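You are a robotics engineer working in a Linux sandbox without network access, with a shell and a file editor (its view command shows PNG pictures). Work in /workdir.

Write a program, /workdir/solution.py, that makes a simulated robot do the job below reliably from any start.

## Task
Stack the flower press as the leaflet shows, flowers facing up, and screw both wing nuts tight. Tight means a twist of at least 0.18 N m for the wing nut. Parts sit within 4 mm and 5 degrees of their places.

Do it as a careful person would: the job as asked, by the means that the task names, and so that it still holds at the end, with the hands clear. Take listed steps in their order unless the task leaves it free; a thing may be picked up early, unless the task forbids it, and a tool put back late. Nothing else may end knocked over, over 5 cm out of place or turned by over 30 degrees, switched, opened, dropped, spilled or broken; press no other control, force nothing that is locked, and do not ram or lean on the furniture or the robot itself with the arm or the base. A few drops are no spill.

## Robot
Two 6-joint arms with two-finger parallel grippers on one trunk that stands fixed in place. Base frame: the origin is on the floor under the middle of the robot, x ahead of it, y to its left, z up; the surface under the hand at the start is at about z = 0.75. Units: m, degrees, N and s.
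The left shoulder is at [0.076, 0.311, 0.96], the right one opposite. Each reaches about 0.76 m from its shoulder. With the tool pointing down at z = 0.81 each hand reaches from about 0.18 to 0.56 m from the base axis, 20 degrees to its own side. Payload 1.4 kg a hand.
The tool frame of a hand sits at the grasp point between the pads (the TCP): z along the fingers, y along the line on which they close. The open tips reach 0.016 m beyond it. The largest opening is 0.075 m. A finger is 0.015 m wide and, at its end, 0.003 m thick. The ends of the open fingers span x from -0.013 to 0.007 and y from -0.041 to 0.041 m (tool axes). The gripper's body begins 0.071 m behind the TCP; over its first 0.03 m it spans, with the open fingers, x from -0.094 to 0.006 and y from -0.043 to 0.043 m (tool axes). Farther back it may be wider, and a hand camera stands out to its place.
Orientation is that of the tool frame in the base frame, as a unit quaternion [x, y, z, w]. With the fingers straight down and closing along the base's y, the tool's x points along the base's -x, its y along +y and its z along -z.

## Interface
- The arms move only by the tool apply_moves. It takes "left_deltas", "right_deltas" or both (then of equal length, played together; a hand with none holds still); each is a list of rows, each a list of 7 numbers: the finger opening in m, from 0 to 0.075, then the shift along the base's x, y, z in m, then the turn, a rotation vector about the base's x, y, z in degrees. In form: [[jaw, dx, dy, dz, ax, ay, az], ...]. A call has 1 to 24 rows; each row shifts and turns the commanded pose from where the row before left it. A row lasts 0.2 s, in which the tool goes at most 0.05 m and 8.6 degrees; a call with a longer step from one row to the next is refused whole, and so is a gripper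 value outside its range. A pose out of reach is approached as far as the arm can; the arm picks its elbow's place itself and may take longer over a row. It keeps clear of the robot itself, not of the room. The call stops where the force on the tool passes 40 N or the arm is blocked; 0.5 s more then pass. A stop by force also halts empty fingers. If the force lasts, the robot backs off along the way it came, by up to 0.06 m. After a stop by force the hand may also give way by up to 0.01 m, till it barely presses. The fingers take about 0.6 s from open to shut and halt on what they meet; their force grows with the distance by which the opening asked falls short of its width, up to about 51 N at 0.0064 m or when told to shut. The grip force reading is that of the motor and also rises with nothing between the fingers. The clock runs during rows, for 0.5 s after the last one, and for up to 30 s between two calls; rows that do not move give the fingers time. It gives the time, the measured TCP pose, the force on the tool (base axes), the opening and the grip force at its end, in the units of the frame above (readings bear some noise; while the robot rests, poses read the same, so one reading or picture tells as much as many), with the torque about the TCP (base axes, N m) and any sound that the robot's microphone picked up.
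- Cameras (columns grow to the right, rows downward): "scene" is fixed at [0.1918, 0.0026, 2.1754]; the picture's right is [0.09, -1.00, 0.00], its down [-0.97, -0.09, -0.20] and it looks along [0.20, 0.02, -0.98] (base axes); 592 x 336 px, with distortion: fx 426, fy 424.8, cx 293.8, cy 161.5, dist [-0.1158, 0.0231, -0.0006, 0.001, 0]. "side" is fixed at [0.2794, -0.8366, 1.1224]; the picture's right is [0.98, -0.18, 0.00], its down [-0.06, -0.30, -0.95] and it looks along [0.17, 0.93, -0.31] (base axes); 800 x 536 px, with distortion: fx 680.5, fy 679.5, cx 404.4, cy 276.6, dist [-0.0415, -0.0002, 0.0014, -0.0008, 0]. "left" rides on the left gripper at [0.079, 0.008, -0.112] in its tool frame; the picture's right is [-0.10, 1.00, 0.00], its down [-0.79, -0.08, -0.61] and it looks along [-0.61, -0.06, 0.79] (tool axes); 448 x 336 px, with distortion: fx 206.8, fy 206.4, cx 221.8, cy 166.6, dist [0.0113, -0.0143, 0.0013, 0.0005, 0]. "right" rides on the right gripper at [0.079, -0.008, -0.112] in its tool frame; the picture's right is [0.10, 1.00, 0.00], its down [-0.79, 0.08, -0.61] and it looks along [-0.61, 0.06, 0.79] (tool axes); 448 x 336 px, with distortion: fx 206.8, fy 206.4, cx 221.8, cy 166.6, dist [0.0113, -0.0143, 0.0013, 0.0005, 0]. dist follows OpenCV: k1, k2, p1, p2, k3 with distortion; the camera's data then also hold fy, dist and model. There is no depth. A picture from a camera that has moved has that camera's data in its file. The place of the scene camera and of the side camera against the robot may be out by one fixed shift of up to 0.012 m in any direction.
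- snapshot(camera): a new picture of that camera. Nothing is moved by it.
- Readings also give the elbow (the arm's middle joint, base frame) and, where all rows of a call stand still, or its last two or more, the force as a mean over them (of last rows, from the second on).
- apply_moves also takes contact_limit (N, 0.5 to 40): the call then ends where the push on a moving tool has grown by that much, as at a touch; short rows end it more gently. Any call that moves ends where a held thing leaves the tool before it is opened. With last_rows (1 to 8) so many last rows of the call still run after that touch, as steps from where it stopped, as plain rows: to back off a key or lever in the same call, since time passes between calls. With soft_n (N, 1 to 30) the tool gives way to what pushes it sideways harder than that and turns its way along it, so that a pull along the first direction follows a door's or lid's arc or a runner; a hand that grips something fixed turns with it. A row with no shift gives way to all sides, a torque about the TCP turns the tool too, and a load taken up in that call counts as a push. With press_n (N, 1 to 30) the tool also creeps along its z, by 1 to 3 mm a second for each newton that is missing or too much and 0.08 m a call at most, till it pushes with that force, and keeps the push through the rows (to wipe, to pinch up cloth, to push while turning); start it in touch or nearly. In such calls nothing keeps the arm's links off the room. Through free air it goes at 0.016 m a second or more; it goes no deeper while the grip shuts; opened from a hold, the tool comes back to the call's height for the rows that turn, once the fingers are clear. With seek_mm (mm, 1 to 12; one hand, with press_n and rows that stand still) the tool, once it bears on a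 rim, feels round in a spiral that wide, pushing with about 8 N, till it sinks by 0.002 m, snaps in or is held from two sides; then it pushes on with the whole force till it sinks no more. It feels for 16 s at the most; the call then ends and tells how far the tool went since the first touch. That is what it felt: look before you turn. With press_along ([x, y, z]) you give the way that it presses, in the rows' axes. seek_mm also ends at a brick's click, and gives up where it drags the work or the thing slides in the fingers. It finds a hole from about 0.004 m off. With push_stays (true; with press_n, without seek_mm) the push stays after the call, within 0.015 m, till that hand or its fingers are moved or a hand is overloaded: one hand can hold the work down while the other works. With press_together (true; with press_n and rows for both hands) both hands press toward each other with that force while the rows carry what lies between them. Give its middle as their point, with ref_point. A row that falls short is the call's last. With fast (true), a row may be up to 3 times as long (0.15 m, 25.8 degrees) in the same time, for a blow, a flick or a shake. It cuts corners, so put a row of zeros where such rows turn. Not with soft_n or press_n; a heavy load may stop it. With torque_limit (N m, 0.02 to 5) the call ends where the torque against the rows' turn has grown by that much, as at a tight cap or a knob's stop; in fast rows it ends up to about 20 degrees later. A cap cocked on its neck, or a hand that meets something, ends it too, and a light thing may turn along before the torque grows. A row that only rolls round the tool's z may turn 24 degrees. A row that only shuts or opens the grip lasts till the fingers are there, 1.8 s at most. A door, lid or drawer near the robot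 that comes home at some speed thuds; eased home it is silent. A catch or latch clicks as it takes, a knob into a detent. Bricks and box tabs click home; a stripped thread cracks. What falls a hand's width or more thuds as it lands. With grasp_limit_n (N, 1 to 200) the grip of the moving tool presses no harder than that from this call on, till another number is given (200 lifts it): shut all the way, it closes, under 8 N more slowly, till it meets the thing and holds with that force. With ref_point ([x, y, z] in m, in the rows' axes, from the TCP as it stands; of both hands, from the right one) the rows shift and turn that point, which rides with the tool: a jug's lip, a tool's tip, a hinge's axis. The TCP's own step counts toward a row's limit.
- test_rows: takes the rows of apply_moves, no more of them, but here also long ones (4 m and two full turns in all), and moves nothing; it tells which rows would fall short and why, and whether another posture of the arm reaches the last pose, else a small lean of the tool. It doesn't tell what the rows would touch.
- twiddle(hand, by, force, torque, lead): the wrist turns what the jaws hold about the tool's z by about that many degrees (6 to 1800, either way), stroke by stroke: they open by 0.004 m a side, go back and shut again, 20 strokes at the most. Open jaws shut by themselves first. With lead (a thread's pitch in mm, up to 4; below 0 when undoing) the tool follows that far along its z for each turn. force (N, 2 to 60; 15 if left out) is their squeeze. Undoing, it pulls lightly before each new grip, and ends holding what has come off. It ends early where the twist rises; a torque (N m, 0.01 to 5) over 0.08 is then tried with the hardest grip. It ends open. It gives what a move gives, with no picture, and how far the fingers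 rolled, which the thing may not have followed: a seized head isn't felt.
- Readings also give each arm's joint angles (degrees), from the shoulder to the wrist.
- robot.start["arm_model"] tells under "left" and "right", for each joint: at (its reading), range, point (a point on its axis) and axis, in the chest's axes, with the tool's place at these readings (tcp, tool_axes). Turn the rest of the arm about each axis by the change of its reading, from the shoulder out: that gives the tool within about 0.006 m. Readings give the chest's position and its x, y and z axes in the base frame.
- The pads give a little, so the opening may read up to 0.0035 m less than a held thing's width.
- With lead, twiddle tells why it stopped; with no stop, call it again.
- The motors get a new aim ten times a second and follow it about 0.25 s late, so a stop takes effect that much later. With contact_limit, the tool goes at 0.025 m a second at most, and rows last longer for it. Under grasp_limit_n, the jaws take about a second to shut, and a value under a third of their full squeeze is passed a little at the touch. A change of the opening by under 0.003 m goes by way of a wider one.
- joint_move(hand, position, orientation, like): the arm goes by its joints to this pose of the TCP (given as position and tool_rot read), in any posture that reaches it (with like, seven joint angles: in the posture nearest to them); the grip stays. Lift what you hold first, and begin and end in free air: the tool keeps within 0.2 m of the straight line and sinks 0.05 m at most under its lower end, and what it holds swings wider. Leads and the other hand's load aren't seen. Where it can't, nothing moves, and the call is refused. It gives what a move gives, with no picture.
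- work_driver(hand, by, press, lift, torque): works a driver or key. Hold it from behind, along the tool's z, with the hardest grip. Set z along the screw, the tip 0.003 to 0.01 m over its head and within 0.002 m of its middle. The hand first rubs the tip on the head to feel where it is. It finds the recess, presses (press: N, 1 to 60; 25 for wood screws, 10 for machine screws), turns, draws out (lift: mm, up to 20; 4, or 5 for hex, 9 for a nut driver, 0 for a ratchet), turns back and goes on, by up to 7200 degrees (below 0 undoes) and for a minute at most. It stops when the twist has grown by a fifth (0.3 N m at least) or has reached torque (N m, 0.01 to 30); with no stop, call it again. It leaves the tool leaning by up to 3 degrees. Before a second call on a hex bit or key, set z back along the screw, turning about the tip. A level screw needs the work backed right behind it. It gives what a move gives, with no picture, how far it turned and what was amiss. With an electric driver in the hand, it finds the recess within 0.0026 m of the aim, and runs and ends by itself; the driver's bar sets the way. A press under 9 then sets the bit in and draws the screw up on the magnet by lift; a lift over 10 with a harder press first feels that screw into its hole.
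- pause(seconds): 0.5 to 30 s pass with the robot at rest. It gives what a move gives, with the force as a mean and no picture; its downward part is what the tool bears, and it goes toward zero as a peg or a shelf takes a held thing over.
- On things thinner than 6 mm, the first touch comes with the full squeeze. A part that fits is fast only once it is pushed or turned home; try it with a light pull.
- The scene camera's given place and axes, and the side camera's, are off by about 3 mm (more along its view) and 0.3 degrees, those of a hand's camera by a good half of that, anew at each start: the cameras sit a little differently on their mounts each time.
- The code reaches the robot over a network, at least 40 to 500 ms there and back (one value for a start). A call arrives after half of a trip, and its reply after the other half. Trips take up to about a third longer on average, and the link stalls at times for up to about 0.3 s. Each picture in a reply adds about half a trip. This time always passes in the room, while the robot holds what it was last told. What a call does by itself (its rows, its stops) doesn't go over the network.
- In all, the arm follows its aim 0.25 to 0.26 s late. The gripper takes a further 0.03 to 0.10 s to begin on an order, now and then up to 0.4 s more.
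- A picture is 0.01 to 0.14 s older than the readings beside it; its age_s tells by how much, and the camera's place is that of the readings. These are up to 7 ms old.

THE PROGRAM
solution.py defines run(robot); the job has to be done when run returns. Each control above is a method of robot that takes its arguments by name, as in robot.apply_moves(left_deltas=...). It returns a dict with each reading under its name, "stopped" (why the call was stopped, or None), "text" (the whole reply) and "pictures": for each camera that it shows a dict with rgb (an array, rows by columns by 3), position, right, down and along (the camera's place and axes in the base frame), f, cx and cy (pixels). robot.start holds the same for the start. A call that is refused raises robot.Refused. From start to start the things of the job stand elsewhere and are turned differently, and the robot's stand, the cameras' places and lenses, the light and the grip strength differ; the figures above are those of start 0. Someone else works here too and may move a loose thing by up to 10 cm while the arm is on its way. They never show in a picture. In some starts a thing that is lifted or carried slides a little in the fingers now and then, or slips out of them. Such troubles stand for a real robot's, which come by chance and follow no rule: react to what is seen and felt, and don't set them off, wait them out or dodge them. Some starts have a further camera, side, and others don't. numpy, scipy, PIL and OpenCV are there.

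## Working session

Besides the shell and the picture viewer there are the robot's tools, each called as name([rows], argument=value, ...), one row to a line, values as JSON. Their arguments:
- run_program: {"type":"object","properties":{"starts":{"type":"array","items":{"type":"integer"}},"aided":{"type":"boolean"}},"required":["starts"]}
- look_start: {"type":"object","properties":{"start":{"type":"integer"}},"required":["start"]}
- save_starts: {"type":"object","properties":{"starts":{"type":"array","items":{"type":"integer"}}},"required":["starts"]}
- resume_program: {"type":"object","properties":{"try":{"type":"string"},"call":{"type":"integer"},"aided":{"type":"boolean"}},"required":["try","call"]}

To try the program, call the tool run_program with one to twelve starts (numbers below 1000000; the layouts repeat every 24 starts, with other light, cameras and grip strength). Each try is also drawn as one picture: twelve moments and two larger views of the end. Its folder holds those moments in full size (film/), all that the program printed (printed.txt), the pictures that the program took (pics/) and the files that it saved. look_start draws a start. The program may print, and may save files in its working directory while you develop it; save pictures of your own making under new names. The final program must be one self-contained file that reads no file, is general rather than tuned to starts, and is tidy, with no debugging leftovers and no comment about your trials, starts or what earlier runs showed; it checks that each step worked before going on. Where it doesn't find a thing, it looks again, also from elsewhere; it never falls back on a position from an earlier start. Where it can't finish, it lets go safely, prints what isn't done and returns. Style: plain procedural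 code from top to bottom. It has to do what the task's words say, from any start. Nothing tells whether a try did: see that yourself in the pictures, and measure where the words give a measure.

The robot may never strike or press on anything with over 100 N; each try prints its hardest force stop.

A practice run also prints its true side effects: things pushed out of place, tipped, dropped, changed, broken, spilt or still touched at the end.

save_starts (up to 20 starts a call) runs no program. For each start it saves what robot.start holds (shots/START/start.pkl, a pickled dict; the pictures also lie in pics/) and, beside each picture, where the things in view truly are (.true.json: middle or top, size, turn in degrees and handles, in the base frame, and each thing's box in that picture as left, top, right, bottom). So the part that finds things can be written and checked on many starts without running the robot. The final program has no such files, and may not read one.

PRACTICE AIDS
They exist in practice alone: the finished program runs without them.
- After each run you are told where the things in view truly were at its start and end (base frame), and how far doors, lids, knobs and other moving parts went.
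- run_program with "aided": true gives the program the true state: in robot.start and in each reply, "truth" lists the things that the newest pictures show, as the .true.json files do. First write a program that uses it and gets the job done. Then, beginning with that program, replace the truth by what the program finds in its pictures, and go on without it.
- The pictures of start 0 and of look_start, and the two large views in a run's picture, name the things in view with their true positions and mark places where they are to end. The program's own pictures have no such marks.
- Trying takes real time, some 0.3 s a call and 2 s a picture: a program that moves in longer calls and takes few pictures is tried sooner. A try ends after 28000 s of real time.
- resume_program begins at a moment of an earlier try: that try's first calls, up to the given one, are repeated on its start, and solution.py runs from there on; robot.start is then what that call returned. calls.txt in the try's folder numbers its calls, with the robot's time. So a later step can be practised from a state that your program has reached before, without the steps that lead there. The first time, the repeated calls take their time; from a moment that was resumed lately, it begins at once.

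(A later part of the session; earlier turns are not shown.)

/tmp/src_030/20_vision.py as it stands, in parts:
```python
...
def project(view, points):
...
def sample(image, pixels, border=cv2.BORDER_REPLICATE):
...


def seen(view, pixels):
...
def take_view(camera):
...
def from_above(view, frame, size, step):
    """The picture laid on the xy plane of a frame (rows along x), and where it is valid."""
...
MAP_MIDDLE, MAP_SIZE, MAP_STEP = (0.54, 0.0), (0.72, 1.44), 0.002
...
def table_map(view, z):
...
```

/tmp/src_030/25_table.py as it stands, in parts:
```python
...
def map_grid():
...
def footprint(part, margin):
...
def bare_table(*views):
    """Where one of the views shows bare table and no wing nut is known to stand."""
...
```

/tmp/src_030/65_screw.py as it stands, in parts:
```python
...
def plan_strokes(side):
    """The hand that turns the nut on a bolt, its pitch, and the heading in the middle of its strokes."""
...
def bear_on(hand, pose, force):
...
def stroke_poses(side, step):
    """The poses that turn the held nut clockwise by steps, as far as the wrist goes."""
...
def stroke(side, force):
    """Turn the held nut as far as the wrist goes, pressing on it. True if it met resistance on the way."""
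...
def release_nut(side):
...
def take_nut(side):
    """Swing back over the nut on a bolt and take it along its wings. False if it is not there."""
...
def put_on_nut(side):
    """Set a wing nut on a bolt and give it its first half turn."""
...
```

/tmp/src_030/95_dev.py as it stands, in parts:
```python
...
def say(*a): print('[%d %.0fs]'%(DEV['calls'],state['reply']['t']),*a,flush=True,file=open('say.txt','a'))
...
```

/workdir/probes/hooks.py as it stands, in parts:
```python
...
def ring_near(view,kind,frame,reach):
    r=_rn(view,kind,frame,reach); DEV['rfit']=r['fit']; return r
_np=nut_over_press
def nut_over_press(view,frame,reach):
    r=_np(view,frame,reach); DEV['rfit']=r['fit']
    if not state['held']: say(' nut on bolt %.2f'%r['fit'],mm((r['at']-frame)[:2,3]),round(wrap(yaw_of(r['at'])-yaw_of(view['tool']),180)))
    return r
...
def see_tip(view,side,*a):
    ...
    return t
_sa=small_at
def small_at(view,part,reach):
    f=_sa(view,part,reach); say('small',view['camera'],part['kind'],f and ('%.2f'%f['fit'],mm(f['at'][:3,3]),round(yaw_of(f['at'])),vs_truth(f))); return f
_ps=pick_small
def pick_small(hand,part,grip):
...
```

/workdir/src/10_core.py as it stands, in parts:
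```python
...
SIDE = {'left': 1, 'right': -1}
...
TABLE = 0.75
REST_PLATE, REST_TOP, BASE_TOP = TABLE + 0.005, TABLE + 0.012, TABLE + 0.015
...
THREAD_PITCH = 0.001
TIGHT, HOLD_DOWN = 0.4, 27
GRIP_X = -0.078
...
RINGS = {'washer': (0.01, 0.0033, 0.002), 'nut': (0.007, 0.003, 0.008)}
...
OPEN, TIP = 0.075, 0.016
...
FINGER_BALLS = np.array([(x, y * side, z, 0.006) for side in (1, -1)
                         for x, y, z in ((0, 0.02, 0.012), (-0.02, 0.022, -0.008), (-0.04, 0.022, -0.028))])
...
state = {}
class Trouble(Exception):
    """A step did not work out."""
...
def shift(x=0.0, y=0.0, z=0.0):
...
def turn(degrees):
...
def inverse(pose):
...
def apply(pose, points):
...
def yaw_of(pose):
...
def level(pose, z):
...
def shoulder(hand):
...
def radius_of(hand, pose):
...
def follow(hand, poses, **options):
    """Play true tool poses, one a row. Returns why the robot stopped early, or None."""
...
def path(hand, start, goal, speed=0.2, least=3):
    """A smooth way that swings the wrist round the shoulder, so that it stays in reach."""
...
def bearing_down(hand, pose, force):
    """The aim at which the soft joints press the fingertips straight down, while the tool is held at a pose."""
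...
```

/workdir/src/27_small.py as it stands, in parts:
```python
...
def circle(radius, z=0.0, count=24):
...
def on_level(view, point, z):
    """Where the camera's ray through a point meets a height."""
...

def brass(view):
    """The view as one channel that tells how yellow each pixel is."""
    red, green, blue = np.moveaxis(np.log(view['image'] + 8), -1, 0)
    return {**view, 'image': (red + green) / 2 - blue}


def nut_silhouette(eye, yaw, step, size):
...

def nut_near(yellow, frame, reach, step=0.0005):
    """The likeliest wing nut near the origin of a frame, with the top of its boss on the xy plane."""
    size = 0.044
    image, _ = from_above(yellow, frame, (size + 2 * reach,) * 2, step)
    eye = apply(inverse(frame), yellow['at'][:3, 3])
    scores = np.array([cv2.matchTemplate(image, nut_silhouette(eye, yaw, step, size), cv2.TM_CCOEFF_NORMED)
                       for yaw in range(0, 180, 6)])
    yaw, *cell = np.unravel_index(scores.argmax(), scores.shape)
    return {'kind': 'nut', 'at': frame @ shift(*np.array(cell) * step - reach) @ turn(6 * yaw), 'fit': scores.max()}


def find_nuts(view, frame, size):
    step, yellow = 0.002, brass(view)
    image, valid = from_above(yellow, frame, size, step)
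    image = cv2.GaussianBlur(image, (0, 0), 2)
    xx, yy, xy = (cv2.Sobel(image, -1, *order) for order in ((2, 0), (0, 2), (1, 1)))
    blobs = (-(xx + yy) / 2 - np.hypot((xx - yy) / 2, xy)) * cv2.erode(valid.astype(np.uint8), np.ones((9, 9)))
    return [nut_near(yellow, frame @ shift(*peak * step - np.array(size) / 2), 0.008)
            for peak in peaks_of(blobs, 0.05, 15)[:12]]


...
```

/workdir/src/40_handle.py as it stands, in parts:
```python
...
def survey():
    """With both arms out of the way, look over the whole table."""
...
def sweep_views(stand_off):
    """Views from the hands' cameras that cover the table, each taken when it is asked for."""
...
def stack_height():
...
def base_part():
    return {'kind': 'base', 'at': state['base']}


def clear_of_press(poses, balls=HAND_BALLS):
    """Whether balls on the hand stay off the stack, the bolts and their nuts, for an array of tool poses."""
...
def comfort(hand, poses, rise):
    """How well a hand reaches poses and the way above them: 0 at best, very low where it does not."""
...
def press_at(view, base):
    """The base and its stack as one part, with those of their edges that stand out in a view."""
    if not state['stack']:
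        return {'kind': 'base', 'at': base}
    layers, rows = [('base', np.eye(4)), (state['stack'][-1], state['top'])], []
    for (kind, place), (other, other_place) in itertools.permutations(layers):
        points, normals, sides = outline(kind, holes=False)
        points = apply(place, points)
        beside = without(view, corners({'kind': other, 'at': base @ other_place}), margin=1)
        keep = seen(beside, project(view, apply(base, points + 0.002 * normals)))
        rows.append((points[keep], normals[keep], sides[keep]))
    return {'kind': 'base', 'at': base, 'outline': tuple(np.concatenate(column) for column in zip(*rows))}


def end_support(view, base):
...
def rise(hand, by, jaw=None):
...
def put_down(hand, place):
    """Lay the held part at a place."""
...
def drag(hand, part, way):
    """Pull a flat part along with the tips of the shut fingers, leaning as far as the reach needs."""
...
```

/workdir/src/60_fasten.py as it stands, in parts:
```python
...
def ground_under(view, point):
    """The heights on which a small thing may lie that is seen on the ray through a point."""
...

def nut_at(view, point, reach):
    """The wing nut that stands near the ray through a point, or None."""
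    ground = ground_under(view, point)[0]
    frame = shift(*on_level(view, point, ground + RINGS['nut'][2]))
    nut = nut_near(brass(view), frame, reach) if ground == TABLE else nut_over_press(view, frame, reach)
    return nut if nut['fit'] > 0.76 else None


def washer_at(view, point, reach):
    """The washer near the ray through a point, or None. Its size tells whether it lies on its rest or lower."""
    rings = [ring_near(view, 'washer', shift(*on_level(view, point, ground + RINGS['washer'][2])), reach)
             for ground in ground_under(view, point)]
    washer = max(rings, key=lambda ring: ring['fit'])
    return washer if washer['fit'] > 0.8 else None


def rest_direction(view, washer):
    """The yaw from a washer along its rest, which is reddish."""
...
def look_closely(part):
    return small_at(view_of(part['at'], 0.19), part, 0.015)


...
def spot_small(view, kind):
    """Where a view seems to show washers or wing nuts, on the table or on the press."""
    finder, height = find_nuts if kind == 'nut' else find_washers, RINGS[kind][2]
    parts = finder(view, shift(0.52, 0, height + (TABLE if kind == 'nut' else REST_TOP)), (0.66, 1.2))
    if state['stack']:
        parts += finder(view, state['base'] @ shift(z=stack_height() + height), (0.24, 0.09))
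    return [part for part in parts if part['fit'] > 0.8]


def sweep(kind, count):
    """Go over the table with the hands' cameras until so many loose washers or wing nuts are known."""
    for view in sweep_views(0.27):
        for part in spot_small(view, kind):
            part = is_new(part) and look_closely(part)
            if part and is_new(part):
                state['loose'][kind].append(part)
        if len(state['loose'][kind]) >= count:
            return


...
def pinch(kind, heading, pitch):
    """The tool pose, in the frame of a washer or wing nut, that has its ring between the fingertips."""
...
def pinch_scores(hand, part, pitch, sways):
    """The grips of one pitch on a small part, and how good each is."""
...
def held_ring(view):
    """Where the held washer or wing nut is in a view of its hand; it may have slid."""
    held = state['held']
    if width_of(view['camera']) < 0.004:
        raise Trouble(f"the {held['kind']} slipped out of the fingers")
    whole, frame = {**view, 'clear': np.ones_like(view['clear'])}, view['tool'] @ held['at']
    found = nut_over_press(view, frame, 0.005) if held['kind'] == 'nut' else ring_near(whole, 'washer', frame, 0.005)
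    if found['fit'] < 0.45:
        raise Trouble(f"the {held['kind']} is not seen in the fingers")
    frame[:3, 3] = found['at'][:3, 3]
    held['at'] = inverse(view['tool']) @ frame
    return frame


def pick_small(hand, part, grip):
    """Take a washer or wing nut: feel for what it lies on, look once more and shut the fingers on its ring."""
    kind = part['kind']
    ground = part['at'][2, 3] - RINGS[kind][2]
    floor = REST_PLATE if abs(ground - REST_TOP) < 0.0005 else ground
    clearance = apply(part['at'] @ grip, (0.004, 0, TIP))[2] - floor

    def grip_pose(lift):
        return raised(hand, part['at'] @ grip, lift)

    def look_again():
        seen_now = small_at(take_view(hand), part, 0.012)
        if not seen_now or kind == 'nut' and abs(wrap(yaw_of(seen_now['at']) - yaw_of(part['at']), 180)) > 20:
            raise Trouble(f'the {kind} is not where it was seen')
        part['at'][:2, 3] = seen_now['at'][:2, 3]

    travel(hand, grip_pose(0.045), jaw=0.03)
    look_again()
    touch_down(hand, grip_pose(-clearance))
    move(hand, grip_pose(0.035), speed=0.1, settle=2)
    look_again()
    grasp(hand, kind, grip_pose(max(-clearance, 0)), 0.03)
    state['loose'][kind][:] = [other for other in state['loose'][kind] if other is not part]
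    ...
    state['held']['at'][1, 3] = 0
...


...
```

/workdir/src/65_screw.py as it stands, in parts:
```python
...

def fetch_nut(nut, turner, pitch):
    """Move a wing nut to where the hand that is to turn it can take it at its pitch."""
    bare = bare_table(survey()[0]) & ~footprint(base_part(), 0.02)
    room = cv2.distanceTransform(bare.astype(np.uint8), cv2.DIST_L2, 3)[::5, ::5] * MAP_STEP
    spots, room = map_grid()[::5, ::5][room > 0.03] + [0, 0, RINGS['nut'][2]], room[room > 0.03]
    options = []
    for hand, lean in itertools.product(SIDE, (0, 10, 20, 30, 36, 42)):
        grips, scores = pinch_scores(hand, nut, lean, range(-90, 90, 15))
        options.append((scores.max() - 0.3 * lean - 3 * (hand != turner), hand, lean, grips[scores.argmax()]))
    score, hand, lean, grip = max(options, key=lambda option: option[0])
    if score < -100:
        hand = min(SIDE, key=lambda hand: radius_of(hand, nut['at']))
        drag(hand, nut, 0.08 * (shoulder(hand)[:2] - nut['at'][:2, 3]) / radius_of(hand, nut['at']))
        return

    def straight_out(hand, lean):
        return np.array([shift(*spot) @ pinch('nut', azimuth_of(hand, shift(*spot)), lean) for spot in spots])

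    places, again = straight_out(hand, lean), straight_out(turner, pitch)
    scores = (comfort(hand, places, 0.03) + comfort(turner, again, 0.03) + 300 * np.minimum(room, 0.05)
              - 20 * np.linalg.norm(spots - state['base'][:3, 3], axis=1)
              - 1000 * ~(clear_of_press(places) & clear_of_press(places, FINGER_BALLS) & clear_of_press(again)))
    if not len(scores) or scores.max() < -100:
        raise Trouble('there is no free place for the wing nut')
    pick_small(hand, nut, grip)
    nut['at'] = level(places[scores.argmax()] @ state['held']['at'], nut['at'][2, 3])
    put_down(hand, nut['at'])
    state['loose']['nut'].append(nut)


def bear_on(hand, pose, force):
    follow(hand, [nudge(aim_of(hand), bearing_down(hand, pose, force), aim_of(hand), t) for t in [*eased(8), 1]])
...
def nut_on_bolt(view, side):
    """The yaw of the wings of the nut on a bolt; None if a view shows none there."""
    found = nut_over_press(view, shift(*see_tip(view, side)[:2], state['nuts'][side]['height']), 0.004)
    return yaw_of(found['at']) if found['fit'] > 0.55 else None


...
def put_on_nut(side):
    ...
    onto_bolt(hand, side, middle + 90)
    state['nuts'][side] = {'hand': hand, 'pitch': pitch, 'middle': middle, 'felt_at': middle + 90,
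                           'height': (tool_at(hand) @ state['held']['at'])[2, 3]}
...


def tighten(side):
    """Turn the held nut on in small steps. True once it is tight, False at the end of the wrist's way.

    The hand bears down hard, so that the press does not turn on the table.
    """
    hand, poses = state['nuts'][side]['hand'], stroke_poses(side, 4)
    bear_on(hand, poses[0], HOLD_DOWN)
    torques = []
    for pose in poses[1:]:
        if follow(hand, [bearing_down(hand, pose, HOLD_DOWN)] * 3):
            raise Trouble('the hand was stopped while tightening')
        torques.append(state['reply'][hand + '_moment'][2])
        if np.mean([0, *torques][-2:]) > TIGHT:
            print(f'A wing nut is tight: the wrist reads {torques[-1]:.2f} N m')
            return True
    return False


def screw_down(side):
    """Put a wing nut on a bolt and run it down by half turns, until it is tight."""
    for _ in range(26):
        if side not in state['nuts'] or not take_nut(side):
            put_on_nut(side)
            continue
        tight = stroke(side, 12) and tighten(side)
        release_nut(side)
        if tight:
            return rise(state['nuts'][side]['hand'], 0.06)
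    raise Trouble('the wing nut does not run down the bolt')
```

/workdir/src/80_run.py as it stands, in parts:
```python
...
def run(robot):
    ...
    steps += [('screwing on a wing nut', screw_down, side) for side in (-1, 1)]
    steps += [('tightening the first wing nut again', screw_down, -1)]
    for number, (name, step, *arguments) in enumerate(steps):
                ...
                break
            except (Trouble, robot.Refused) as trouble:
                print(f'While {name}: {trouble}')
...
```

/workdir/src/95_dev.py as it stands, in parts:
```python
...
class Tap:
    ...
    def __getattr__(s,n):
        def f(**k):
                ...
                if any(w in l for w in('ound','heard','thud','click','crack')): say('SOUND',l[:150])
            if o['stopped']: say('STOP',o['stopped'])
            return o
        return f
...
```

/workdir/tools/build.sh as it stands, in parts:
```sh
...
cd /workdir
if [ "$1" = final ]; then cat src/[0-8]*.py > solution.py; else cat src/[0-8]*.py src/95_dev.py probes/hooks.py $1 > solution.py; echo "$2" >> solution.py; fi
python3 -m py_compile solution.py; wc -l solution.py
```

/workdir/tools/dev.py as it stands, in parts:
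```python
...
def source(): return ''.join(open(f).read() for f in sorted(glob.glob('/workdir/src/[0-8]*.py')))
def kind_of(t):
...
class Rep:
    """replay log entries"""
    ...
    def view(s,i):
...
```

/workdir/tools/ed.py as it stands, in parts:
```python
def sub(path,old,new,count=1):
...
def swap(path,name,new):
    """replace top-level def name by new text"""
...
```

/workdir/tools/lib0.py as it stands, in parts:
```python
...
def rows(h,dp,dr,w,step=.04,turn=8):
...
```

```bash
cd /workdir; cat tools/nb1.py; sed -n 1,40p runs/030_start2/say.txt | grep -v "own\|far" | cut -c1-170; sed -n 205,240p runs/030_start2/say.txt | cut -c1-150
```

```text
import sys; sys.path.insert(0,'/workdir/tools')
from dev import *
exec(source())
for run in sys.argv[1:]:
    R=Rep(globals(),run); P=[];N=[];H=[]
    for i,e in enumerate(R.L):
        tag=e['tag']; h=e['extra']['held']
        if not(tag in('take_nut','put_on_washer') or tag=='gap_now' and h['kind']=='nut'): continue
        v=R.view(i); side=min((1,-1),key=lambda s:distance(bolt_tip(state['base'],s),v['tool']))
        try:
            if tag=='gap_now':
                fr=v['tool']@h['at']; f=nut_over_press(v,fr,.005); H.append((round(float(f['fit']),2),((inverse(v['tool'])@f['at'])[:2,3]*1e3).round(1).tolist())); continue
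            fr=shift(*see_tip(v,side)[:2],state['nuts'][side]['height'] if tag=='take_nut' else .808); f=nut_over_press(v,fr,.004)
        except Trouble: continue
        if tag=='take_nut':
            t=min((t for t in e['truth'] if kind_of(t)=='nut'),key=lambda t:np.linalg.norm(fr[:2,3]-t['centre'][:2])); P.append((round(float(f['fit']),2),round(wrap(yaw_of(f['at'])-t['yaw'],180))))
        else: N.append(round(float(f['fit']),2))
    print(run,'on bolt',P,'\n  none',N,'\n  held',H)
[55 170s] checkpoint 01
[60 183s] small left nut ('0.88', [648.5, 124.0, 758.0], 54, [1.5, 2.0, -8.5, 2.0])
[76 228s] small right nut None
[93 287s] look right board ('0.99', [2.2, 2.2, 9.8, 0.8, 1.27, -0.04])
[95 293s] look right board ('0.99', [-3.1, -1.7, 0.6, 0.53, 0.27, -0.26])
[109 325s] checkpoint 02
[131 372s] checkpoint 03
[134 380s] plan left spacer r 0.350 score 0.0 [66.  0.  0.]
[136 387s] look left spacer ('1.00', [-1.0, -0.9, 0.2, 0.23, -0.26, -0.12])
[172 462s] checkpoint 04
[177 478s] plan right pink r 0.446 score -2.5 [97. 10.  0.]
[180 488s] look right pink ('1.00', [-1.0, 0.9, -0.4, 0.55, 0.26, 0.2])
[215 553s] checkpoint 05
[219 566s] plan left spacer r 0.428 score 0.0 [71.  0.  0.]
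[221 573s] look left spacer ('1.00', [-1.6, -0.6, -0.1, 0.03, -0.15, -0.13])
[901 2155s] stroke True z [817.8, 818.9, 805.0] yaw -66 M [0.0, 0.08, -0.11] F [-2.3, -1.8, 0.3] w 0.0125 [([0.461, 0.052, 0.778], -97.0), ([0.451, -0
[910 2169s] tight True [0.02, 0.0, -0.12, -0.05, 0.04, 0.24, 0.54, 0.75] F [1.8, -0.2, 24.3] [([0.455, 0.052, 0.778], -93.0), ([0.452, -0.033, 0.805],
[914 2178s] checkpoint 14
[942 2259s] small left nut None
[949 2281s] TROUBLE no loose nut is to be seen
[974 2344s] small left nut None
[989 2391s] small left nut None
[996 2413s] TROUBLE no loose nut is to be seen
[1021 2476s] small left nut None
[1040 2537s] TROUBLE no loose nut is to be seen
[1065 2600s] small left nut None
[1073 2623s] small right nut None
[1086 2665s] TROUBLE no loose nut is to be seen
[1111 2728s] small left nut None
[1130 2788s] TROUBLE no loose nut is to be seen
[1155 2851s] small left nut None
[1170 2899s] small left nut None
[1177 2922s] TROUBLE no loose nut is to be seen
[1202 2985s] small left nut None
[1210 3008s] small right nut ('0.77', [710.0, -314.5, 758.0], 6, [279.0, -241.5, -8.5, 50.0])
[1212 3012s] small right nut ('0.77', [709.0, -312.5, 758.0], 6, [278.0, -239.5, -8.5, 50.0])
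[1215 3020s] pick right [ 8. 42.  0.]
[1218 3031s] small right nut ('0.81', [706.5, -310.0, 758.0], 12, [275.5, -237.0, -8.5, 56.0])
[1224 3042s] touch right excess -2.8 lag [1.6, -3.2, 9.5]
[1226 3045s] small right nut ('0.85', [709.5, -310.5, 758.0], 12, [278.5, -237.5, -8.5, 56.0])
[1231 3054s] width 0.0129
[1241 3080s] touch right excess 7.5 lag [17.5, 7.4, 27.5]
[1244 3084s] SOUND heard: thud, thud
[1248 3103s] small left nut None
[1273 3174s] small left nut None
[1280 3196s] TROUBLE no loose nut is to be seen
```

```bash
cd /workdir; cat > tools/nc1.py <<'E'
# channels for nut matching
import sys; sys.path.insert(0,'/workdir/tools')
from dev import *
exec(source())
def y2(view,k):
    r,g,b=np.moveaxis(np.log(view['image']+8),-1,0); y=(g-b)-k*(r-g)
    return y
P=[];N=[]
for run in sys.argv[1:]:
    R=Rep(globals(),run); n=0
    for i,e in enumerate(R.L):
        if e['tag'] in('view_of','sweep_views') and e['extra']['base'] is not None:
            n+=1
            if n>30 and e['tag']!='view_of' or n>70: continue
            v=R.view(i); T=[t for t in e['truth'] or [] if kind_of(t)=='nut' and t['centre'][2]<.76]
            cands=[(shift(*t['centre'][:2],.758),1) for t in T if seen(v,project(v,np.array(t['centre'])+circle(.012))).all()]
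            cands+=[(p['at'],0) for p in find_nuts(v,shift(.52,0,TABLE+.008),(.66,1.2)) if p['fit']>.62 and all(np.linalg.norm(p['at'][:2,3]-t['centre'][:2])>.03 for t in e['truth'] if kind_of(t)=='nut')]
            for fr,ok in cands:
                fr=shift(*fr[:3,3]); row=[nut_near(brass(v),fr,.012)['fit']]
                for k in(1.0,1.4):
                    y=y2(v,k); px=project(v,fr[:3,3]+np.r_[circle(.022),circle(.028)]); g=np.percentile(sample(y,px),60)
                    row.append(nut_near({**v,'image':np.clip(y-g,0,.3)},fr,.012)['fit'])
                (P if ok else N).append((run[-1],e['call'],e['tag'][0],*np.round(np.float64(row),2).tolist()))
pickle.dump((P,N),open('/workdir/view/nc1.pkl','wb'))
for name,A in(('true',P),('false',N)):
    a=np.array([r[3:] for r in A]); print(name,len(a)); print(np.percentile(a,[0,5,10,25,50,75,90,95,100],axis=0).T.round(2))
print(sorted(P,key=lambda r:r[3])[:25]); print(sorted(N,key=lambda r:-r[5])[:12])
E
time python3 tools/nc1.py 030_start2 030_start1 030_start3 030_start5 030_start0 030_start4
```

```text
true 164
[[0.43 0.66 0.81 0.88 0.91 0.93 0.93 0.94 0.98]
 [0.53 0.72 0.87 0.94 0.95 0.96 0.97 0.97 0.98]
 [0.47 0.7  0.86 0.92 0.94 0.95 0.96 0.96 0.97]]
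false 148
[[ 0.62  0.63  0.64  0.66  0.7   0.74  0.79  0.84  0.93]
 [-0.05  0.07  0.13  0.21  0.3   0.5   0.68  0.75  0.92]
 [-0.05  0.05  0.08  0.19  0.24  0.39  0.58  0.69  0.95]]
[('2', 1021, 'v', 0.43, 0.87, 0.92), ('5', 532, 'v', 0.43, 0.53, 0.54), ('3', 62, 's', 0.52, 0.57, 0.55), ('3', 478, 'v', 0.55, 0.7, 0.71), ('3', 476, 'v', 0.57, 0.69, 0.69), ('2', 919, 's', 0.59, 0.79, 0.85), ('5', 574, 'v', 0.6, 0.7, 0.63), ('5', 518, 'v', 0.64, 0.72, 0.65), ('4', 484, 's', 0.66, 0.59, 0.51), ('4', 486, 'v', 0.68, 0.69, 0.61), ('3', 532, 'v', 0.69, 0.86, 0.86), ('2', 929, 's', 0.71, 0.9, 0.95), ('2', 933, 's', 0.71, 0.85, 0.92), ('5', 534, 'v', 0.71, 0.72, 0.7), ('2', 501, 's', 0.74, 0.86, 0.92), ('0', 1587, 'v', 0.79, 0.9, 0.87), ('2', 507, 'v', 0.8, 0.94, 0.96), ('2', 505, 'v', 0.82, 0.95, 0.96), ('5', 473, 's', 0.82, 0.78, 0.73), ('0', 1277, 'v', 0.82, 0.93, 0.91), ('4', 548, 's', 0.82, 0.88, 0.84), ('3', 474, 's', 0.84, 0.93, 0.91), ('3', 536, 's', 0.84, 0.94, 0.91), ('5', 548, 'v', 0.84, 0.67, 0.47), ('5', 611, 'v', 0.84, 0.95, 0.94)]
[('2', 1021, 'v', 0.71, 0.92, 0.95), ('2', 1021, 'v', 0.93, 0.9, 0.83), ('0', 1071, 'v', 0.69, 0.75, 0.81), ('1', 63, 's', 0.68, 0.75, 0.8), ('3', 476, 'v', 0.81, 0.82, 0.77), ('1', 61, 's', 0.65, 0.76, 0.75), ('1', 61, 's', 0.72, 0.72, 0.71), ('3', 478, 'v', 0.75, 0.75, 0.7), ('1', 802, 'v', 0.76, 0.34, 0.66), ('3', 83, 's', 0.65, 0.65, 0.65), ('5', 68, 'v', 0.68, 0.69, 0.63), ('2', 933, 's', 0.65, 0.67, 0.62)]
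real	2m41.064s
user	2m38.060s
sys	0m2.824s
```

```bash
cd /workdir; python3 tools/nb1.py 030_start2 030_start5 030_start4 026_start2 > /tmp/nb_old.txt; cp -r src /tmp/src_pre_nut; python3 - <<'E'
import sys; sys.path.insert(0,'tools')
from ed import *
f='src/27_small.py'
swap(f,'brass','''
def brass(view):
    """The view as one channel that is high for brass, and low for grey, for red and for the orange of wood."""
    red, green, blue = np.moveaxis(np.log(view['image'] + 8), -1, 0)
    return {**view, 'image': green - blue - 1.1 * (red - green)}
''')
sub(f,'''def nut_near(yellow, frame, reach, step=0.0005):
    """The likeliest wing nut near the origin of a frame, with the top of its boss on the xy plane."""
    size = 0.044
    image, _ = from_above(yellow, frame, (size + 2 * reach,) * 2, step)
    eye = apply(inverse(frame), yellow['at'][:3, 3])
''','''def nut_near(view, frame, reach, step=0.0005):
    """The likeliest wing nut near the origin of a frame, with the top of its boss on the xy plane."""
    size = 0.044
    image, valid = from_above(brass(view), frame, (size + 2 * reach,) * 2, step)
    image = np.clip(image - float(np.percentile([0, *image[valid]], 65)), 0, 0.3)
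    eye = apply(inverse(frame), view['at'][:3, 3])
''')
sub(f,"""    step, yellow = 0.002, brass(view)
    image, valid = from_above(yellow, frame, size, step)
""","""    step = 0.002
    image, valid = from_above(brass(view), frame, size, step)
""")
sub(f,"return [nut_near(yellow, frame @","return [nut_near(view, frame @")
E
sed 's/nut_over_press(v,fr,.005)/nut_near(v,fr,.005,.00025)/; s/nut_over_press(v,fr,.004)/nut_near(v,fr,.004,.00025)/' tools/nb1.py > tools/nb2.py; python3 tools/nb2.py 030_start2 030_start5 030_start4 026_start2 > /tmp/nb_new.txt; cat /tmp/nb_old.txt; echo NEW; cat /tmp/nb_new.txt
```

```text
030_start2 on bolt [(0.84, 3), (0.84, 2), (0.84, 1), (0.83, -1), (0.83, -1), (0.82, 3), (0.78, -1), (0.76, 6), (0.74, 0), (0.77, 1), (0.75, 2), (0.74, 3), (0.74, 0), (0.75, 2)] 
  none [0.11, 0.1] 
  held [(0.89, [-0.5, 0.7]), (0.91, [-0.5, 1.2]), (0.92, [-0.7, 1.5]), (0.89, [0.0, 1.5])]
030_start5 on bolt [(0.81, 2), (0.77, -4), (0.78, -10), (0.8, -4), (0.77, -3), (0.79, -9), (0.78, 1), (0.73, 9), (0.76, 8), (0.76, 0), (0.7, -4), (0.71, 7)] 
  none [0.08, 0.03] 
  held [(0.89, [-0.2, -0.7]), (0.89, [-1.7, -0.5]), (0.89, [-1.7, -0.5]), (0.85, [-1.7, -0.5]), (0.86, [-1.7, -0.5]), (0.87, [-1.7, -0.5]), (0.85, [-1.7, -0.5])]
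030_start4 on bolt [(0.85, -2), (0.84, -2), (0.84, 0), (0.83, 7), (0.86, -3), (0.83, 0), (0.82, 5), (0.83, 0), (0.82, -4), (0.78, 6), (0.81, -5), (0.73, -9), (0.84, 6), (0.87, 4), (0.85, 4), (0.87, 3), (0.86, 9), (0.87, 2), (0.88, 4), (0.83, 4), (0.85, 4), (0.83, 3), (0.82, 3), (0.81, 1), (0.86, 3)] 
  none [0.08, 0.28] 
  held [(0.88, [0.5, 1.2]), (0.93, [3.0, 1.0]), (0.91, [3.3, 0.5]), (0.87, [3.8, 0.7]), (0.91, [-1.5, 0.7]), (0.89, [-2.0, 0.7]), (0.91, [-2.2, 0.8]), (0.84, [-1.5, 0.5])]
026_start2 on bolt [(0.8, -2), (0.8, -1), (0.82, 5), (0.81, 6), (0.82, 7), (0.81, 8), (0.82, 8), (0.79, 4), (0.76, -1), (0.77, -10), (0.74, -7), (0.74, -6)] 
  none [0.06, -0.01] 
  held [(0.86, [1.3, 1.5]), (0.89, [1.8, 1.5]), (0.9, [1.6, 1.5]), (0.84, [1.6, 1.0]), (0.85, [1.8, 1.8]), (0.83, [3.6, 1.5])]
NEW
030_start2 on bolt [(0.89, 3), (0.86, -4), (0.87, 1), (0.85, -1), (0.87, -1), (0.85, 3), (0.84, -1), (0.79, 6), (0.81, 0), (0.82, 1), (0.8, -4), (0.78, 3), (0.8, 0), (0.81, 2)] 
  none [-0.02, 0.05] 
  held [(0.92, [-0.5, 1.2]), (0.92, [-0.7, 0.7]), (0.94, [-1.0, 1.5]), (0.91, [-0.7, 1.5])]
030_start5 on bolt [(0.78, 2), (0.73, -4), (0.77, -10), (0.78, 2), (0.74, -9), (0.82, -3), (0.73, 7), (0.75, 9), (0.65, 8), (0.74, -6), (0.64, -10), (0.71, 7)] 
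  none [-0.03, 0.1] 
  held [(0.9, [-0.7, -0.7]), (0.89, [-1.7, -0.5]), (0.92, [-2.0, -0.5]), (0.85, [-2.2, -0.5]), (0.86, [-2.2, -0.5]), (0.9, [-2.0, -0.5]), (0.88, [-2.2, -0.5])]
030_start4 on bolt [(0.88, -2), (0.86, -2), (0.86, 0), (0.86, 1), (0.89, -3), (0.85, 0), (0.85, 5), (0.87, 0), (0.87, -4), (0.81, 0), (0.86, 1), (0.77, -3), (0.86, 6), (0.88, -2), (0.86, 4), (0.9, 3), (0.88, 9), (0.89, 2), (0.91, 4), (0.86, 4), (0.89, 4), (0.87, 3), (0.86, 3), (0.86, 1), (0.88, 3)] 
  none [-0.07, 0.17] 
  held [(0.9, [0.8, 1.2]), (0.92, [2.8, 1.0]), (0.9, [3.8, 0.2]), (0.89, [5.0, 0.2]), (0.91, [-2.0, 0.7]), (0.91, [-2.5, 0.8]), (0.92, [-2.5, 0.8]), (0.86, [-2.2, 0.8])]
026_start2 on bolt [(0.82, -8), (0.81, -7), (0.83, -7), (0.82, 6), (0.84, 7), (0.83, 8), (0.83, 8), (0.82, 4), (0.79, -1), (0.8, -4), (0.77, -7), (0.75, -6)] 
  none [-0.06, -0.01] 
  held [(0.89, [0.6, 1.5]), (0.9, [1.3, 1.5]), (0.91, [1.3, 1.5]), (0.87, [0.8, 1.5]), (0.88, [1.1, 1.8]), (0.84, [1.1, 1.8])]
```

```bash
cd /workdir; sed -n 203,210p runs/030_start5/say.txt | cut -c1-200; cat > /tmp/f5.py <<'E'
import sys; sys.path.insert(0,'/workdir/tools')
from dev import *
exec(source())
R=Rep(globals(),'030_start5'); i=[i for i,e in enumerate(R.L) if e['tag']=='survey' and e['call']>820][0]; v=R.view(i)
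print(state['base'][:2,3],yaw_of(state['base']),[(n['at'][:2,3],yaw_of(n['at'])) for n in state['loose']['nut']],plan_strokes(1),plan_strokes(-1))
bare=bare_table(v)&~footprint(base_part(),.02); room=cv2.distanceTransform(bare.astype(np.uint8),cv2.DIST_L2,3)*MAP_STEP
im=table_map(v,TABLE)[0][...,::-1].copy(); im[room>.03]+=(0,60,0); cv2.imwrite('view/a.png',cv2.resize(im[::-1,::-1].clip(0,255).astype(np.uint8),None,fx=1.5,fy=1.5))
nut=state['loose']['nut'][-1]
for h in SIDE: print(h,radius_of(h,nut['at']),[round(pinch_scores(h,nut,l,range(-90,90,15))[1].max()) for l in (0,10,20,30,36,42)])
E
python3 /tmp/f5.py
```

```text
[792 1641s]  nut on bolt 0.71 [0.7, 0.8] 9
[800 1653s] STOP stopped in row 3 (right hand): the torque grew by the amount asked; the commanded pose is now the measured one
[800 1654s] stroke True z [816.6, 816.9, 805.0] yaw 83 M [-0.02, 0.08, -0.04] F [2.4, 2.3, 0.6] w 0.0126 [([0.43, 0.025, 0.778], 102.0), ([0.447, -0.058, 0.805], -55.0)]
[819 1678s] tight True [0.04, 0.13, 0.23, 0.14, 0.23, 0.16, 0.19, 0.24, 0.11, 0.02, 0.04, 0.19, 0.25, 0.25, 0.3, 0.35, 0.39, 0.44] F [-2.3, -1.8, 24.7] [([0.43, 0.024, 0.778], 102.0), ([0.448, -0.059,
[823 1686s] checkpoint 14
[825 1690s] small right nut ('0.90', [500.0, -113.0, 758.0], 72, [0.0, 0.0, -8.5, 1.0])
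[828 1697s] TROUBLE there is no free place for the wing nut
[838 1714s] small right nut ('0.90', [499.5, -111.0, 758.0], 72, [-0.5, 2.0, -8.5, 1.0])
[0.43077385 0.02671549] 101.81730350916361 [(array([ 0.5  , -0.113]), np.float64(72.0))] ('left', 0, np.float64(-28.277085915790806)) ('right', 5, np.float64(32.101212149716964))
left 0.603464166293244 [-1000, -1000, -1000, -1000, -1000, -1000]
right 0.47808890386621605 [0, 0, 0, 0, 0, 0]
```

View /workdir/view/a.png

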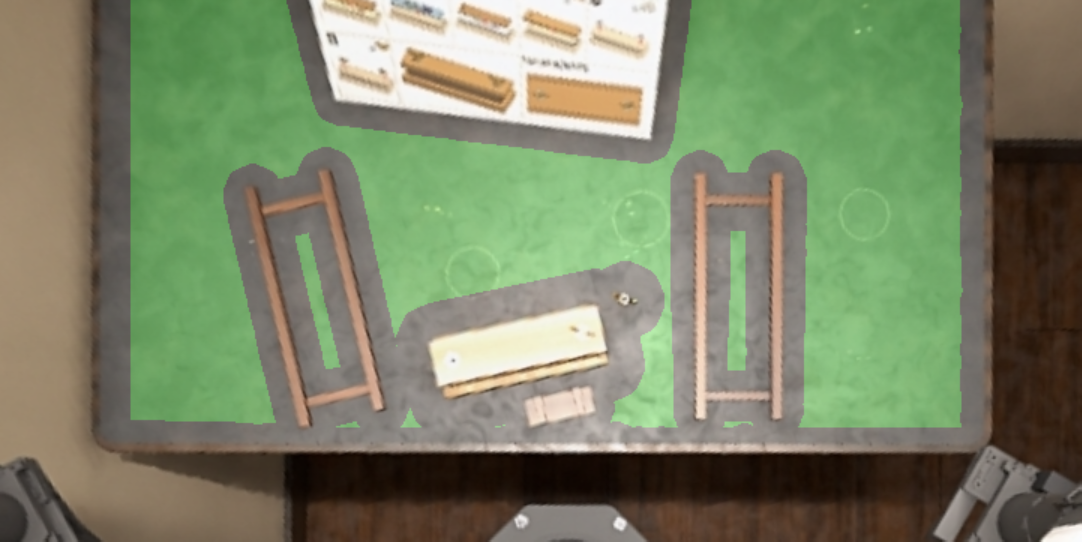

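```bash
cd /workdir; python3 - <<'E'
import sys; sys.path.insert(0,'tools')
from ed import *
f='src/60_fasten.py'
swap(f,'nut_over_press','')
swap(f,'nut_at','''
def nut_at(view, point, reach):
    """The likeliest wing nut that stands near the ray through a point."""
    return nut_near(view, shift(*on_level(view, point, ground_under(view, point)[0] + RINGS['nut'][2])), reach)
''')
swap(f,'washer_at','''
def washer_at(view, point, reach):
    """The likeliest washer near the ray through a point, x across its rest. Its size tells how high it lies."""
    rings = [ring_near(view, 'washer', shift(*on_level(view, point, ground + RINGS['washer'][2])), reach)
             for ground in ground_under(view, point)]
    washer = max(rings, key=lambda ring: ring['fit'])
    on_rails = washer['at'][2, 3] > REST_TOP
    return {**washer, 'at': washer['at'] @ turn(rest_direction(view, washer) + 90 * (on_rails or state['retry'] % 2))}
''')
swap(f,'small_at','''
def small_at(view, part, reach, least):
    """A washer or wing nut as a view shows it near its place; None if it fits less well than asked."""
    found = (nut_at if part['kind'] == 'nut' else washer_at)(view, part['at'][:3, 3], reach)
    return found if found['fit'] > least else None
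''')
sub(f,"part, 0.015)","part, 0.015, 0.8 - 0.02 * state['retry'])")
sub(f,"small_at(take_view(hand), part, 0.012)","small_at(take_view(hand), part, 0.012, 0.58)")
sub(f,"return [part for part in parts if part['fit'] > 0.8]","return [part for part in parts if part['fit'] > 0.78 - 0.02 * state['retry']]")
sub(f,"for view in sweep_views(0.27):","for view in itertools.chain(sweep_views(0.27), sweep_views(0.22)):")
sub(f,"""    found = nut_over_press(view, frame, 0.005) if held['kind'] == 'nut' else ring_near(whole, 'washer', frame, 0.005)""",
"""    found = nut_near(view, frame, 0.005, 0.00025) if held['kind'] == 'nut' else ring_near(whole, 'washer', frame, 0.005)""")
sub(f,"""    clearance = apply(part['at'] @ grip, (0.004, 0, TIP))[2] - floor
""","""    clearance = apply(part['at'] @ grip, (0.004, 0, TIP))[2] - floor
    opening = 0.03 + 0.012 * abs(grip[0, 1])
""")
sub(f,"grip_pose(0.045), jaw=0.03)","grip_pose(0.045), jaw=opening)")
sub(f,"grip_pose(max(-clearance, 0)), 0.03)","grip_pose(max(-clearance, 0)), opening)")
f='src/65_screw.py'
sub(f,"nut_over_press(view, shift(*see_tip(view, side)[:2], state['nuts'][side]['height']), 0.004)","nut_near(view, shift(*see_tip(view, side)[:2], state['nuts'][side]['height']), 0.004, 0.00025)")
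sub(f,"found['fit'] > 0.55","found['fit'] > 0.5")
swap(f,'fetch_nut','''
def fetch_nut(nut, turner, pitch):
    """Move a wing nut to a spot on the table or on the press where the hand that is to turn it can take it."""
    room = cv2.distanceTransform(bare_table(survey()[0]).astype(np.uint8), cv2.DIST_L2, 3) * MAP_STEP
    spots = map_grid()[::10, ::10][((room > 0.035) & footprint(base_part(), 0.2) & ~footprint(base_part(), 0.05))[::10, ::10]]
    spots = [*apply(state['base'], [(x, 0, stack_height()) for x in (0, -0.025, 0.025)]), *spots]
    spots = np.array([shift(*spot) @ shift(z=RINGS['nut'][2]) for spot in spots])

    def access(hand, lean):
        poses = spots[:, None] @ np.array([pinch('nut', heading, lean) for heading in range(0, 360, 15)])
        return poses, comfort(hand, poses, 0.03) - 1000 * ~(clear_of_press(poses) & clear_of_press(poses, FINGER_BALLS))

    again = access(turner, pitch)[1]
    again = ndimage.minimum_filter1d(np.maximum(again, np.roll(again, 12, axis=1)), 3, mode='wrap')
    again -= 20 * np.linalg.norm(spots[:, None, :2, 3] - state['base'][:2, 3], axis=-1)
    options = []
    for hand, lean in itertools.product(SIDE, (0, 10, 20, 30, 36, 42, 46)):
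        grips, first = pinch_scores(hand, nut, lean, range(-60, 61, 10))
        places, second = access(hand, lean)
        best = np.unravel_index((second + again).argmax(), second.shape)
        options.append((first.max() + (second + again)[best] - 0.3 * lean, hand, grips[first.argmax()], places[best], best[0]))
    score, hand, grip, place, spot = max(options, key=lambda option: option[0])
    if score < -100:
        hand = min(SIDE, key=lambda hand: radius_of(hand, nut['at']))
        drag(hand, nut, 0.08 * (shoulder(hand)[:2] - nut['at'][:2, 3]) / radius_of(hand, nut['at']))
        return
    pick_small(hand, nut, grip)
    nut['at'] = level(place @ state['held']['at'], spots[spot, 2, 3])
    put_down(hand, nut['at'])
    state['loose']['nut'].append(nut)
''')
swap(f,'tighten','''
def tighten(side):
    """Turn the held nut on in small steps. True once it is tight, False at the end of the wrist's way.

    The hand bears down hard, so that the press does not turn on the table. The torque asked of the
    wrist is well over the nut's due, as the friction of joints and fingertips is read with it.
    """
    hand, poses = state['nuts'][side]['hand'], stroke_poses(side, 4)
    bear_on(hand, poses[0], HOLD_DOWN)
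    torques = [0.0] * 12
    for pose in poses[1:]:
        if follow(hand, [bearing_down(hand, pose, HOLD_DOWN)] * 3):
            raise Trouble('the hand was stopped while tightening')
        torques.append(state['reply'][hand + '_moment'][2])
        if np.mean(torques[-2:]) > TIGHT or np.mean(torques[-12:]) > 0.8 * TIGHT:
            print(f'A wing nut is tight: the wrist reads {torques[-1]:.2f} N m')
            return True
    return False
''')
swap(f,'screw_down','''
def screw_down(side):
    """Put a wing nut on a bolt and run it down by half turns, until it is tight."""
    for _ in range(26):
        if side not in state['nuts'] or not take_nut(side):
            put_on_nut(side)
            continue
        nut = state['nuts'][side]
        nut['tight'] = (nut['tight'] or stroke(side, 12)) and tighten(side)
        release_nut(side)
        if nut['tight']:
            return rise(nut['hand'], 0.06)
    raise Trouble('the wing nut does not run down the bolt')
''')
sub(f,"'felt_at': middle + 90,","'felt_at': middle + 90, 'tight': False,")
sub('src/10_core.py',"TIGHT, HOLD_DOWN = 0.4, 27","TIGHT, HOLD_DOWN = 0.48, 27")
sub('src/80_run.py',"steps += [('tightening the first wing nut again', screw_down, -1)]","steps += [('trying a wing nut again', screw_down, side) for side in (-1, 1)]")
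sub('src/80_run.py',"except (Trouble, robot.Refused) as trouble:","except (Trouble, robot.Refused, ValueError, IndexError, cv2.error) as trouble:")
sub('src/20_vision.py',"""    return {'kind': 'base'""","""    return {'kind': 'base'""") if False else None
sub('src/40_handle.py',"""        keep = seen(beside, project(view, apply(base, points + 0.002 * normals)))
        rows.append((points[keep], normals[keep], sides[keep]))
""","""        keep = seen(beside, project(view, apply(base, points + 0.002 * normals)))
        rows.append((points[keep], normals[keep], sides[keep]))
    if not any(len(points) for points, _, _ in rows):
        raise Trouble('the press is not in view')
""")
h='probes/hooks.py'
s=open(h).read()
s=s.replace("""_np=nut_over_press
def nut_over_press(view,frame,reach):
    r=_np(view,frame,reach); DEV['rfit']=r['fit']
    if not state['held']: say(""","""_np=nut_near
def nut_near(view,frame,reach,step=0.0005):
    r=_np(view,frame,reach,step); DEV['rfit']=r['fit']
    if not state['held'] and step<0.0004: say(""")
s=s.replace("""def small_at(view,part,reach):
    f=_sa(view,part,reach);""","""def small_at(view,part,reach,least):
    f=_sa(view,part,reach,least);""")
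open(h,'w').write(s)
s=open('src/95_dev.py').read()
s=s.replace("""rows=""","rows=").replace("""            if o['stopped']: say('STOP',o['stopped'])""","""            if o['stopped']: say('STOP',o['stopped'])
            if n=='joint_move': say('RESYNC',names[1:5]); CALLS.pop()""")
open('src/95_dev.py','w').write(s)
E
python3 tools/lint.py; grep -l "slipped" runs/*/say.txt runs/*/printed.txt | head; grep -h "TROUBLE" runs/0[12]*/say.txt | sed 's/.*TROUBLE//' | cut -c1-60 | sort | uniq -c | sort -rn | head -30
```

```text
unused []
long [318, 1065, 1710, 1805, 1821] lines 2041
     32  the base is not where it was seen
      6  no loose washer is to be seen
      6  no loose nut is to be seen
      6  no board is to be seen
      2  the fingers missed the plate
      1  the nut is not where it was seen
      1  the left arm was stopped: stopped in row 23 (left hand): th
      1  the fingers missed the nut
```

```bash
cd /workdir; grep -n "plan\|TROUBLE\|checkpoint" runs/030_start0/say.txt | sed -n 1,40p | cut -c1-130; sed -n 28,42p runs/030_start0/say.txt | cut -c1-170
```

```text
1:[55 147s] checkpoint 01
6:[90 233s] checkpoint 02
7:[120 294s] checkpoint 03
8:[123 301s] plan left spacer r 0.340 score -3.6 [92. 30. -0.]
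23:[165 372s] checkpoint 04
24:[170 386s] plan right pink r 0.436 score -2.4 [78. 20. -0.]
37:[206 445s] checkpoint 05
38:[211 459s] plan left spacer r 0.422 score -3.6 [91. 30. -0.]
48:[241 513s] TROUBLE the base is not where it was seen
49:[259 554s] plan left spacer r 0.421 score -3.6 [92. 30. -0.]
62:[296 619s] checkpoint 06
63:[301 634s] plan right yellow r 0.599 score -1002.4 [82. 20. -0.]
65:[314 668s] plan right yellow r 0.463 score -2.4 [84. 20. -0.]
80:[354 736s] checkpoint 07
81:[359 750s] plan left spacer r 0.506 score -10.3 [87. 20.  4.]
83:[370 776s] plan left spacer r 0.451 score -4.8 [92. 30. -0.]
94:[402 830s] TROUBLE the far end of the spacer is not seen
95:[420 872s] plan left spacer r 0.451 score -4.7 [92. 30.  0.]
122:[484 999s] TROUBLE the spacer does not go on the bolt
123:[502 1039s] plan left spacer r 0.450 score -5.4 [92. 30. -0.]
134:[535 1096s] TROUBLE the far end of the spacer is not seen
135:[553 1138s] plan left spacer r 0.449 score -4.2 [92. 30.  0.]
148:[592 1204s] checkpoint 08
149:[597 1219s] plan right blue r 0.362 score -2.4 [83. 20. -0.]
163:[635 1282s] checkpoint 09
164:[640 1295s] plan left spacer r 0.591 score -1004.9 [91. 30. -0.]
166:[651 1324s] plan left spacer r 0.456 score -4.9 [92. 30. -0.]
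179:[689 1386s] checkpoint 10
180:[694 1401s] plan right board r 0.455 score -2.4 [16. 20. -0.]
193:[730 1453s] checkpoint 11
226:[813 1614s] TROUBLE the washer does not go on the bolt
258:[914 1813s] TROUBLE the washer does not go on the bolt
270:[981 1940s] TROUBLE the washer is not seen in the fingers
280:[1042 2055s] TROUBLE the washer is not seen in the fingers
295:[1112 2186s] checkpoint 12
307:[1150 2248s] checkpoint 13
338:[1223 2386s] TROUBLE the nut does not go on the bolt
377:[1350 2629s] TROUBLE the nut does not go on the bolt
411:[1459 2849s] TROUBLE the nut does not go on the bolt
443:[1554 3035s] TROUBLE the nut does not go on the bolt
[188 419s]    far [[5.4, -2.0, 22.3], [5.3, -1.2, 28.4]] [0.824, 0.838]
[190 422s] own [[-0.5, 1.8, 12.2], [-1.1, 1.1, 26.6]] lag [-0.2, 0.7, 1.0]
[192 426s] own [[-0.6, -1.4, 8.2], [-1.3, -2.3, 22.5]] lag [0.8, 0.1, 2.8]
[194 431s] own [[-1.0, -0.5, -2.6], [-1.6, -1.7, 12.1]] lag [0.9, -0.4, 7.4]
[195 431s] own [[-1.0, -0.5, -2.7], [-1.7, -1.8, 12.1]] lag [0.9, -0.4, 7.4]
[196 431s]    far [[-0.8, -0.5, -2.2], [-1.1, -1.5, 8.5]] [0.8, 0.818]
[199 437s] own [[-0.0, -1.2, -24.2], [-0.6, -1.1, -9.9]] lag [1.8, -0.1, 4.2]
[200 437s]    far [[0.1, -1.2, -23.9], [-0.3, -1.2, -13.2]] [0.778, 0.796]
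[205 443s]    far [[0.1, -0.4, -36.4], [0.1, -0.8, -37.2]] [0.768, 0.77]
[206 445s] checkpoint 05
[211 459s] plan left spacer r 0.422 score -3.6 [91. 30. -0.]
[213 467s] look left spacer ('1.00', [-1.1, 0.1, -0.1, 0.28, -0.16, -0.19])
[227 496s] own [[-5.1, -87.0, 31.0], [-5.4, -85.3, 40.5]] lag [0.7, 1.7, 1.0]
[229 499s] own [[5.1, -0.0, 23.0], [4.7, -1.5, 33.8]] lag [0.2, -0.4, 0.9]
[230 499s]    far [[5.3, 0.1, 23.6], [5.1, -0.6, 33.1]] [0.826, 0.839]
```

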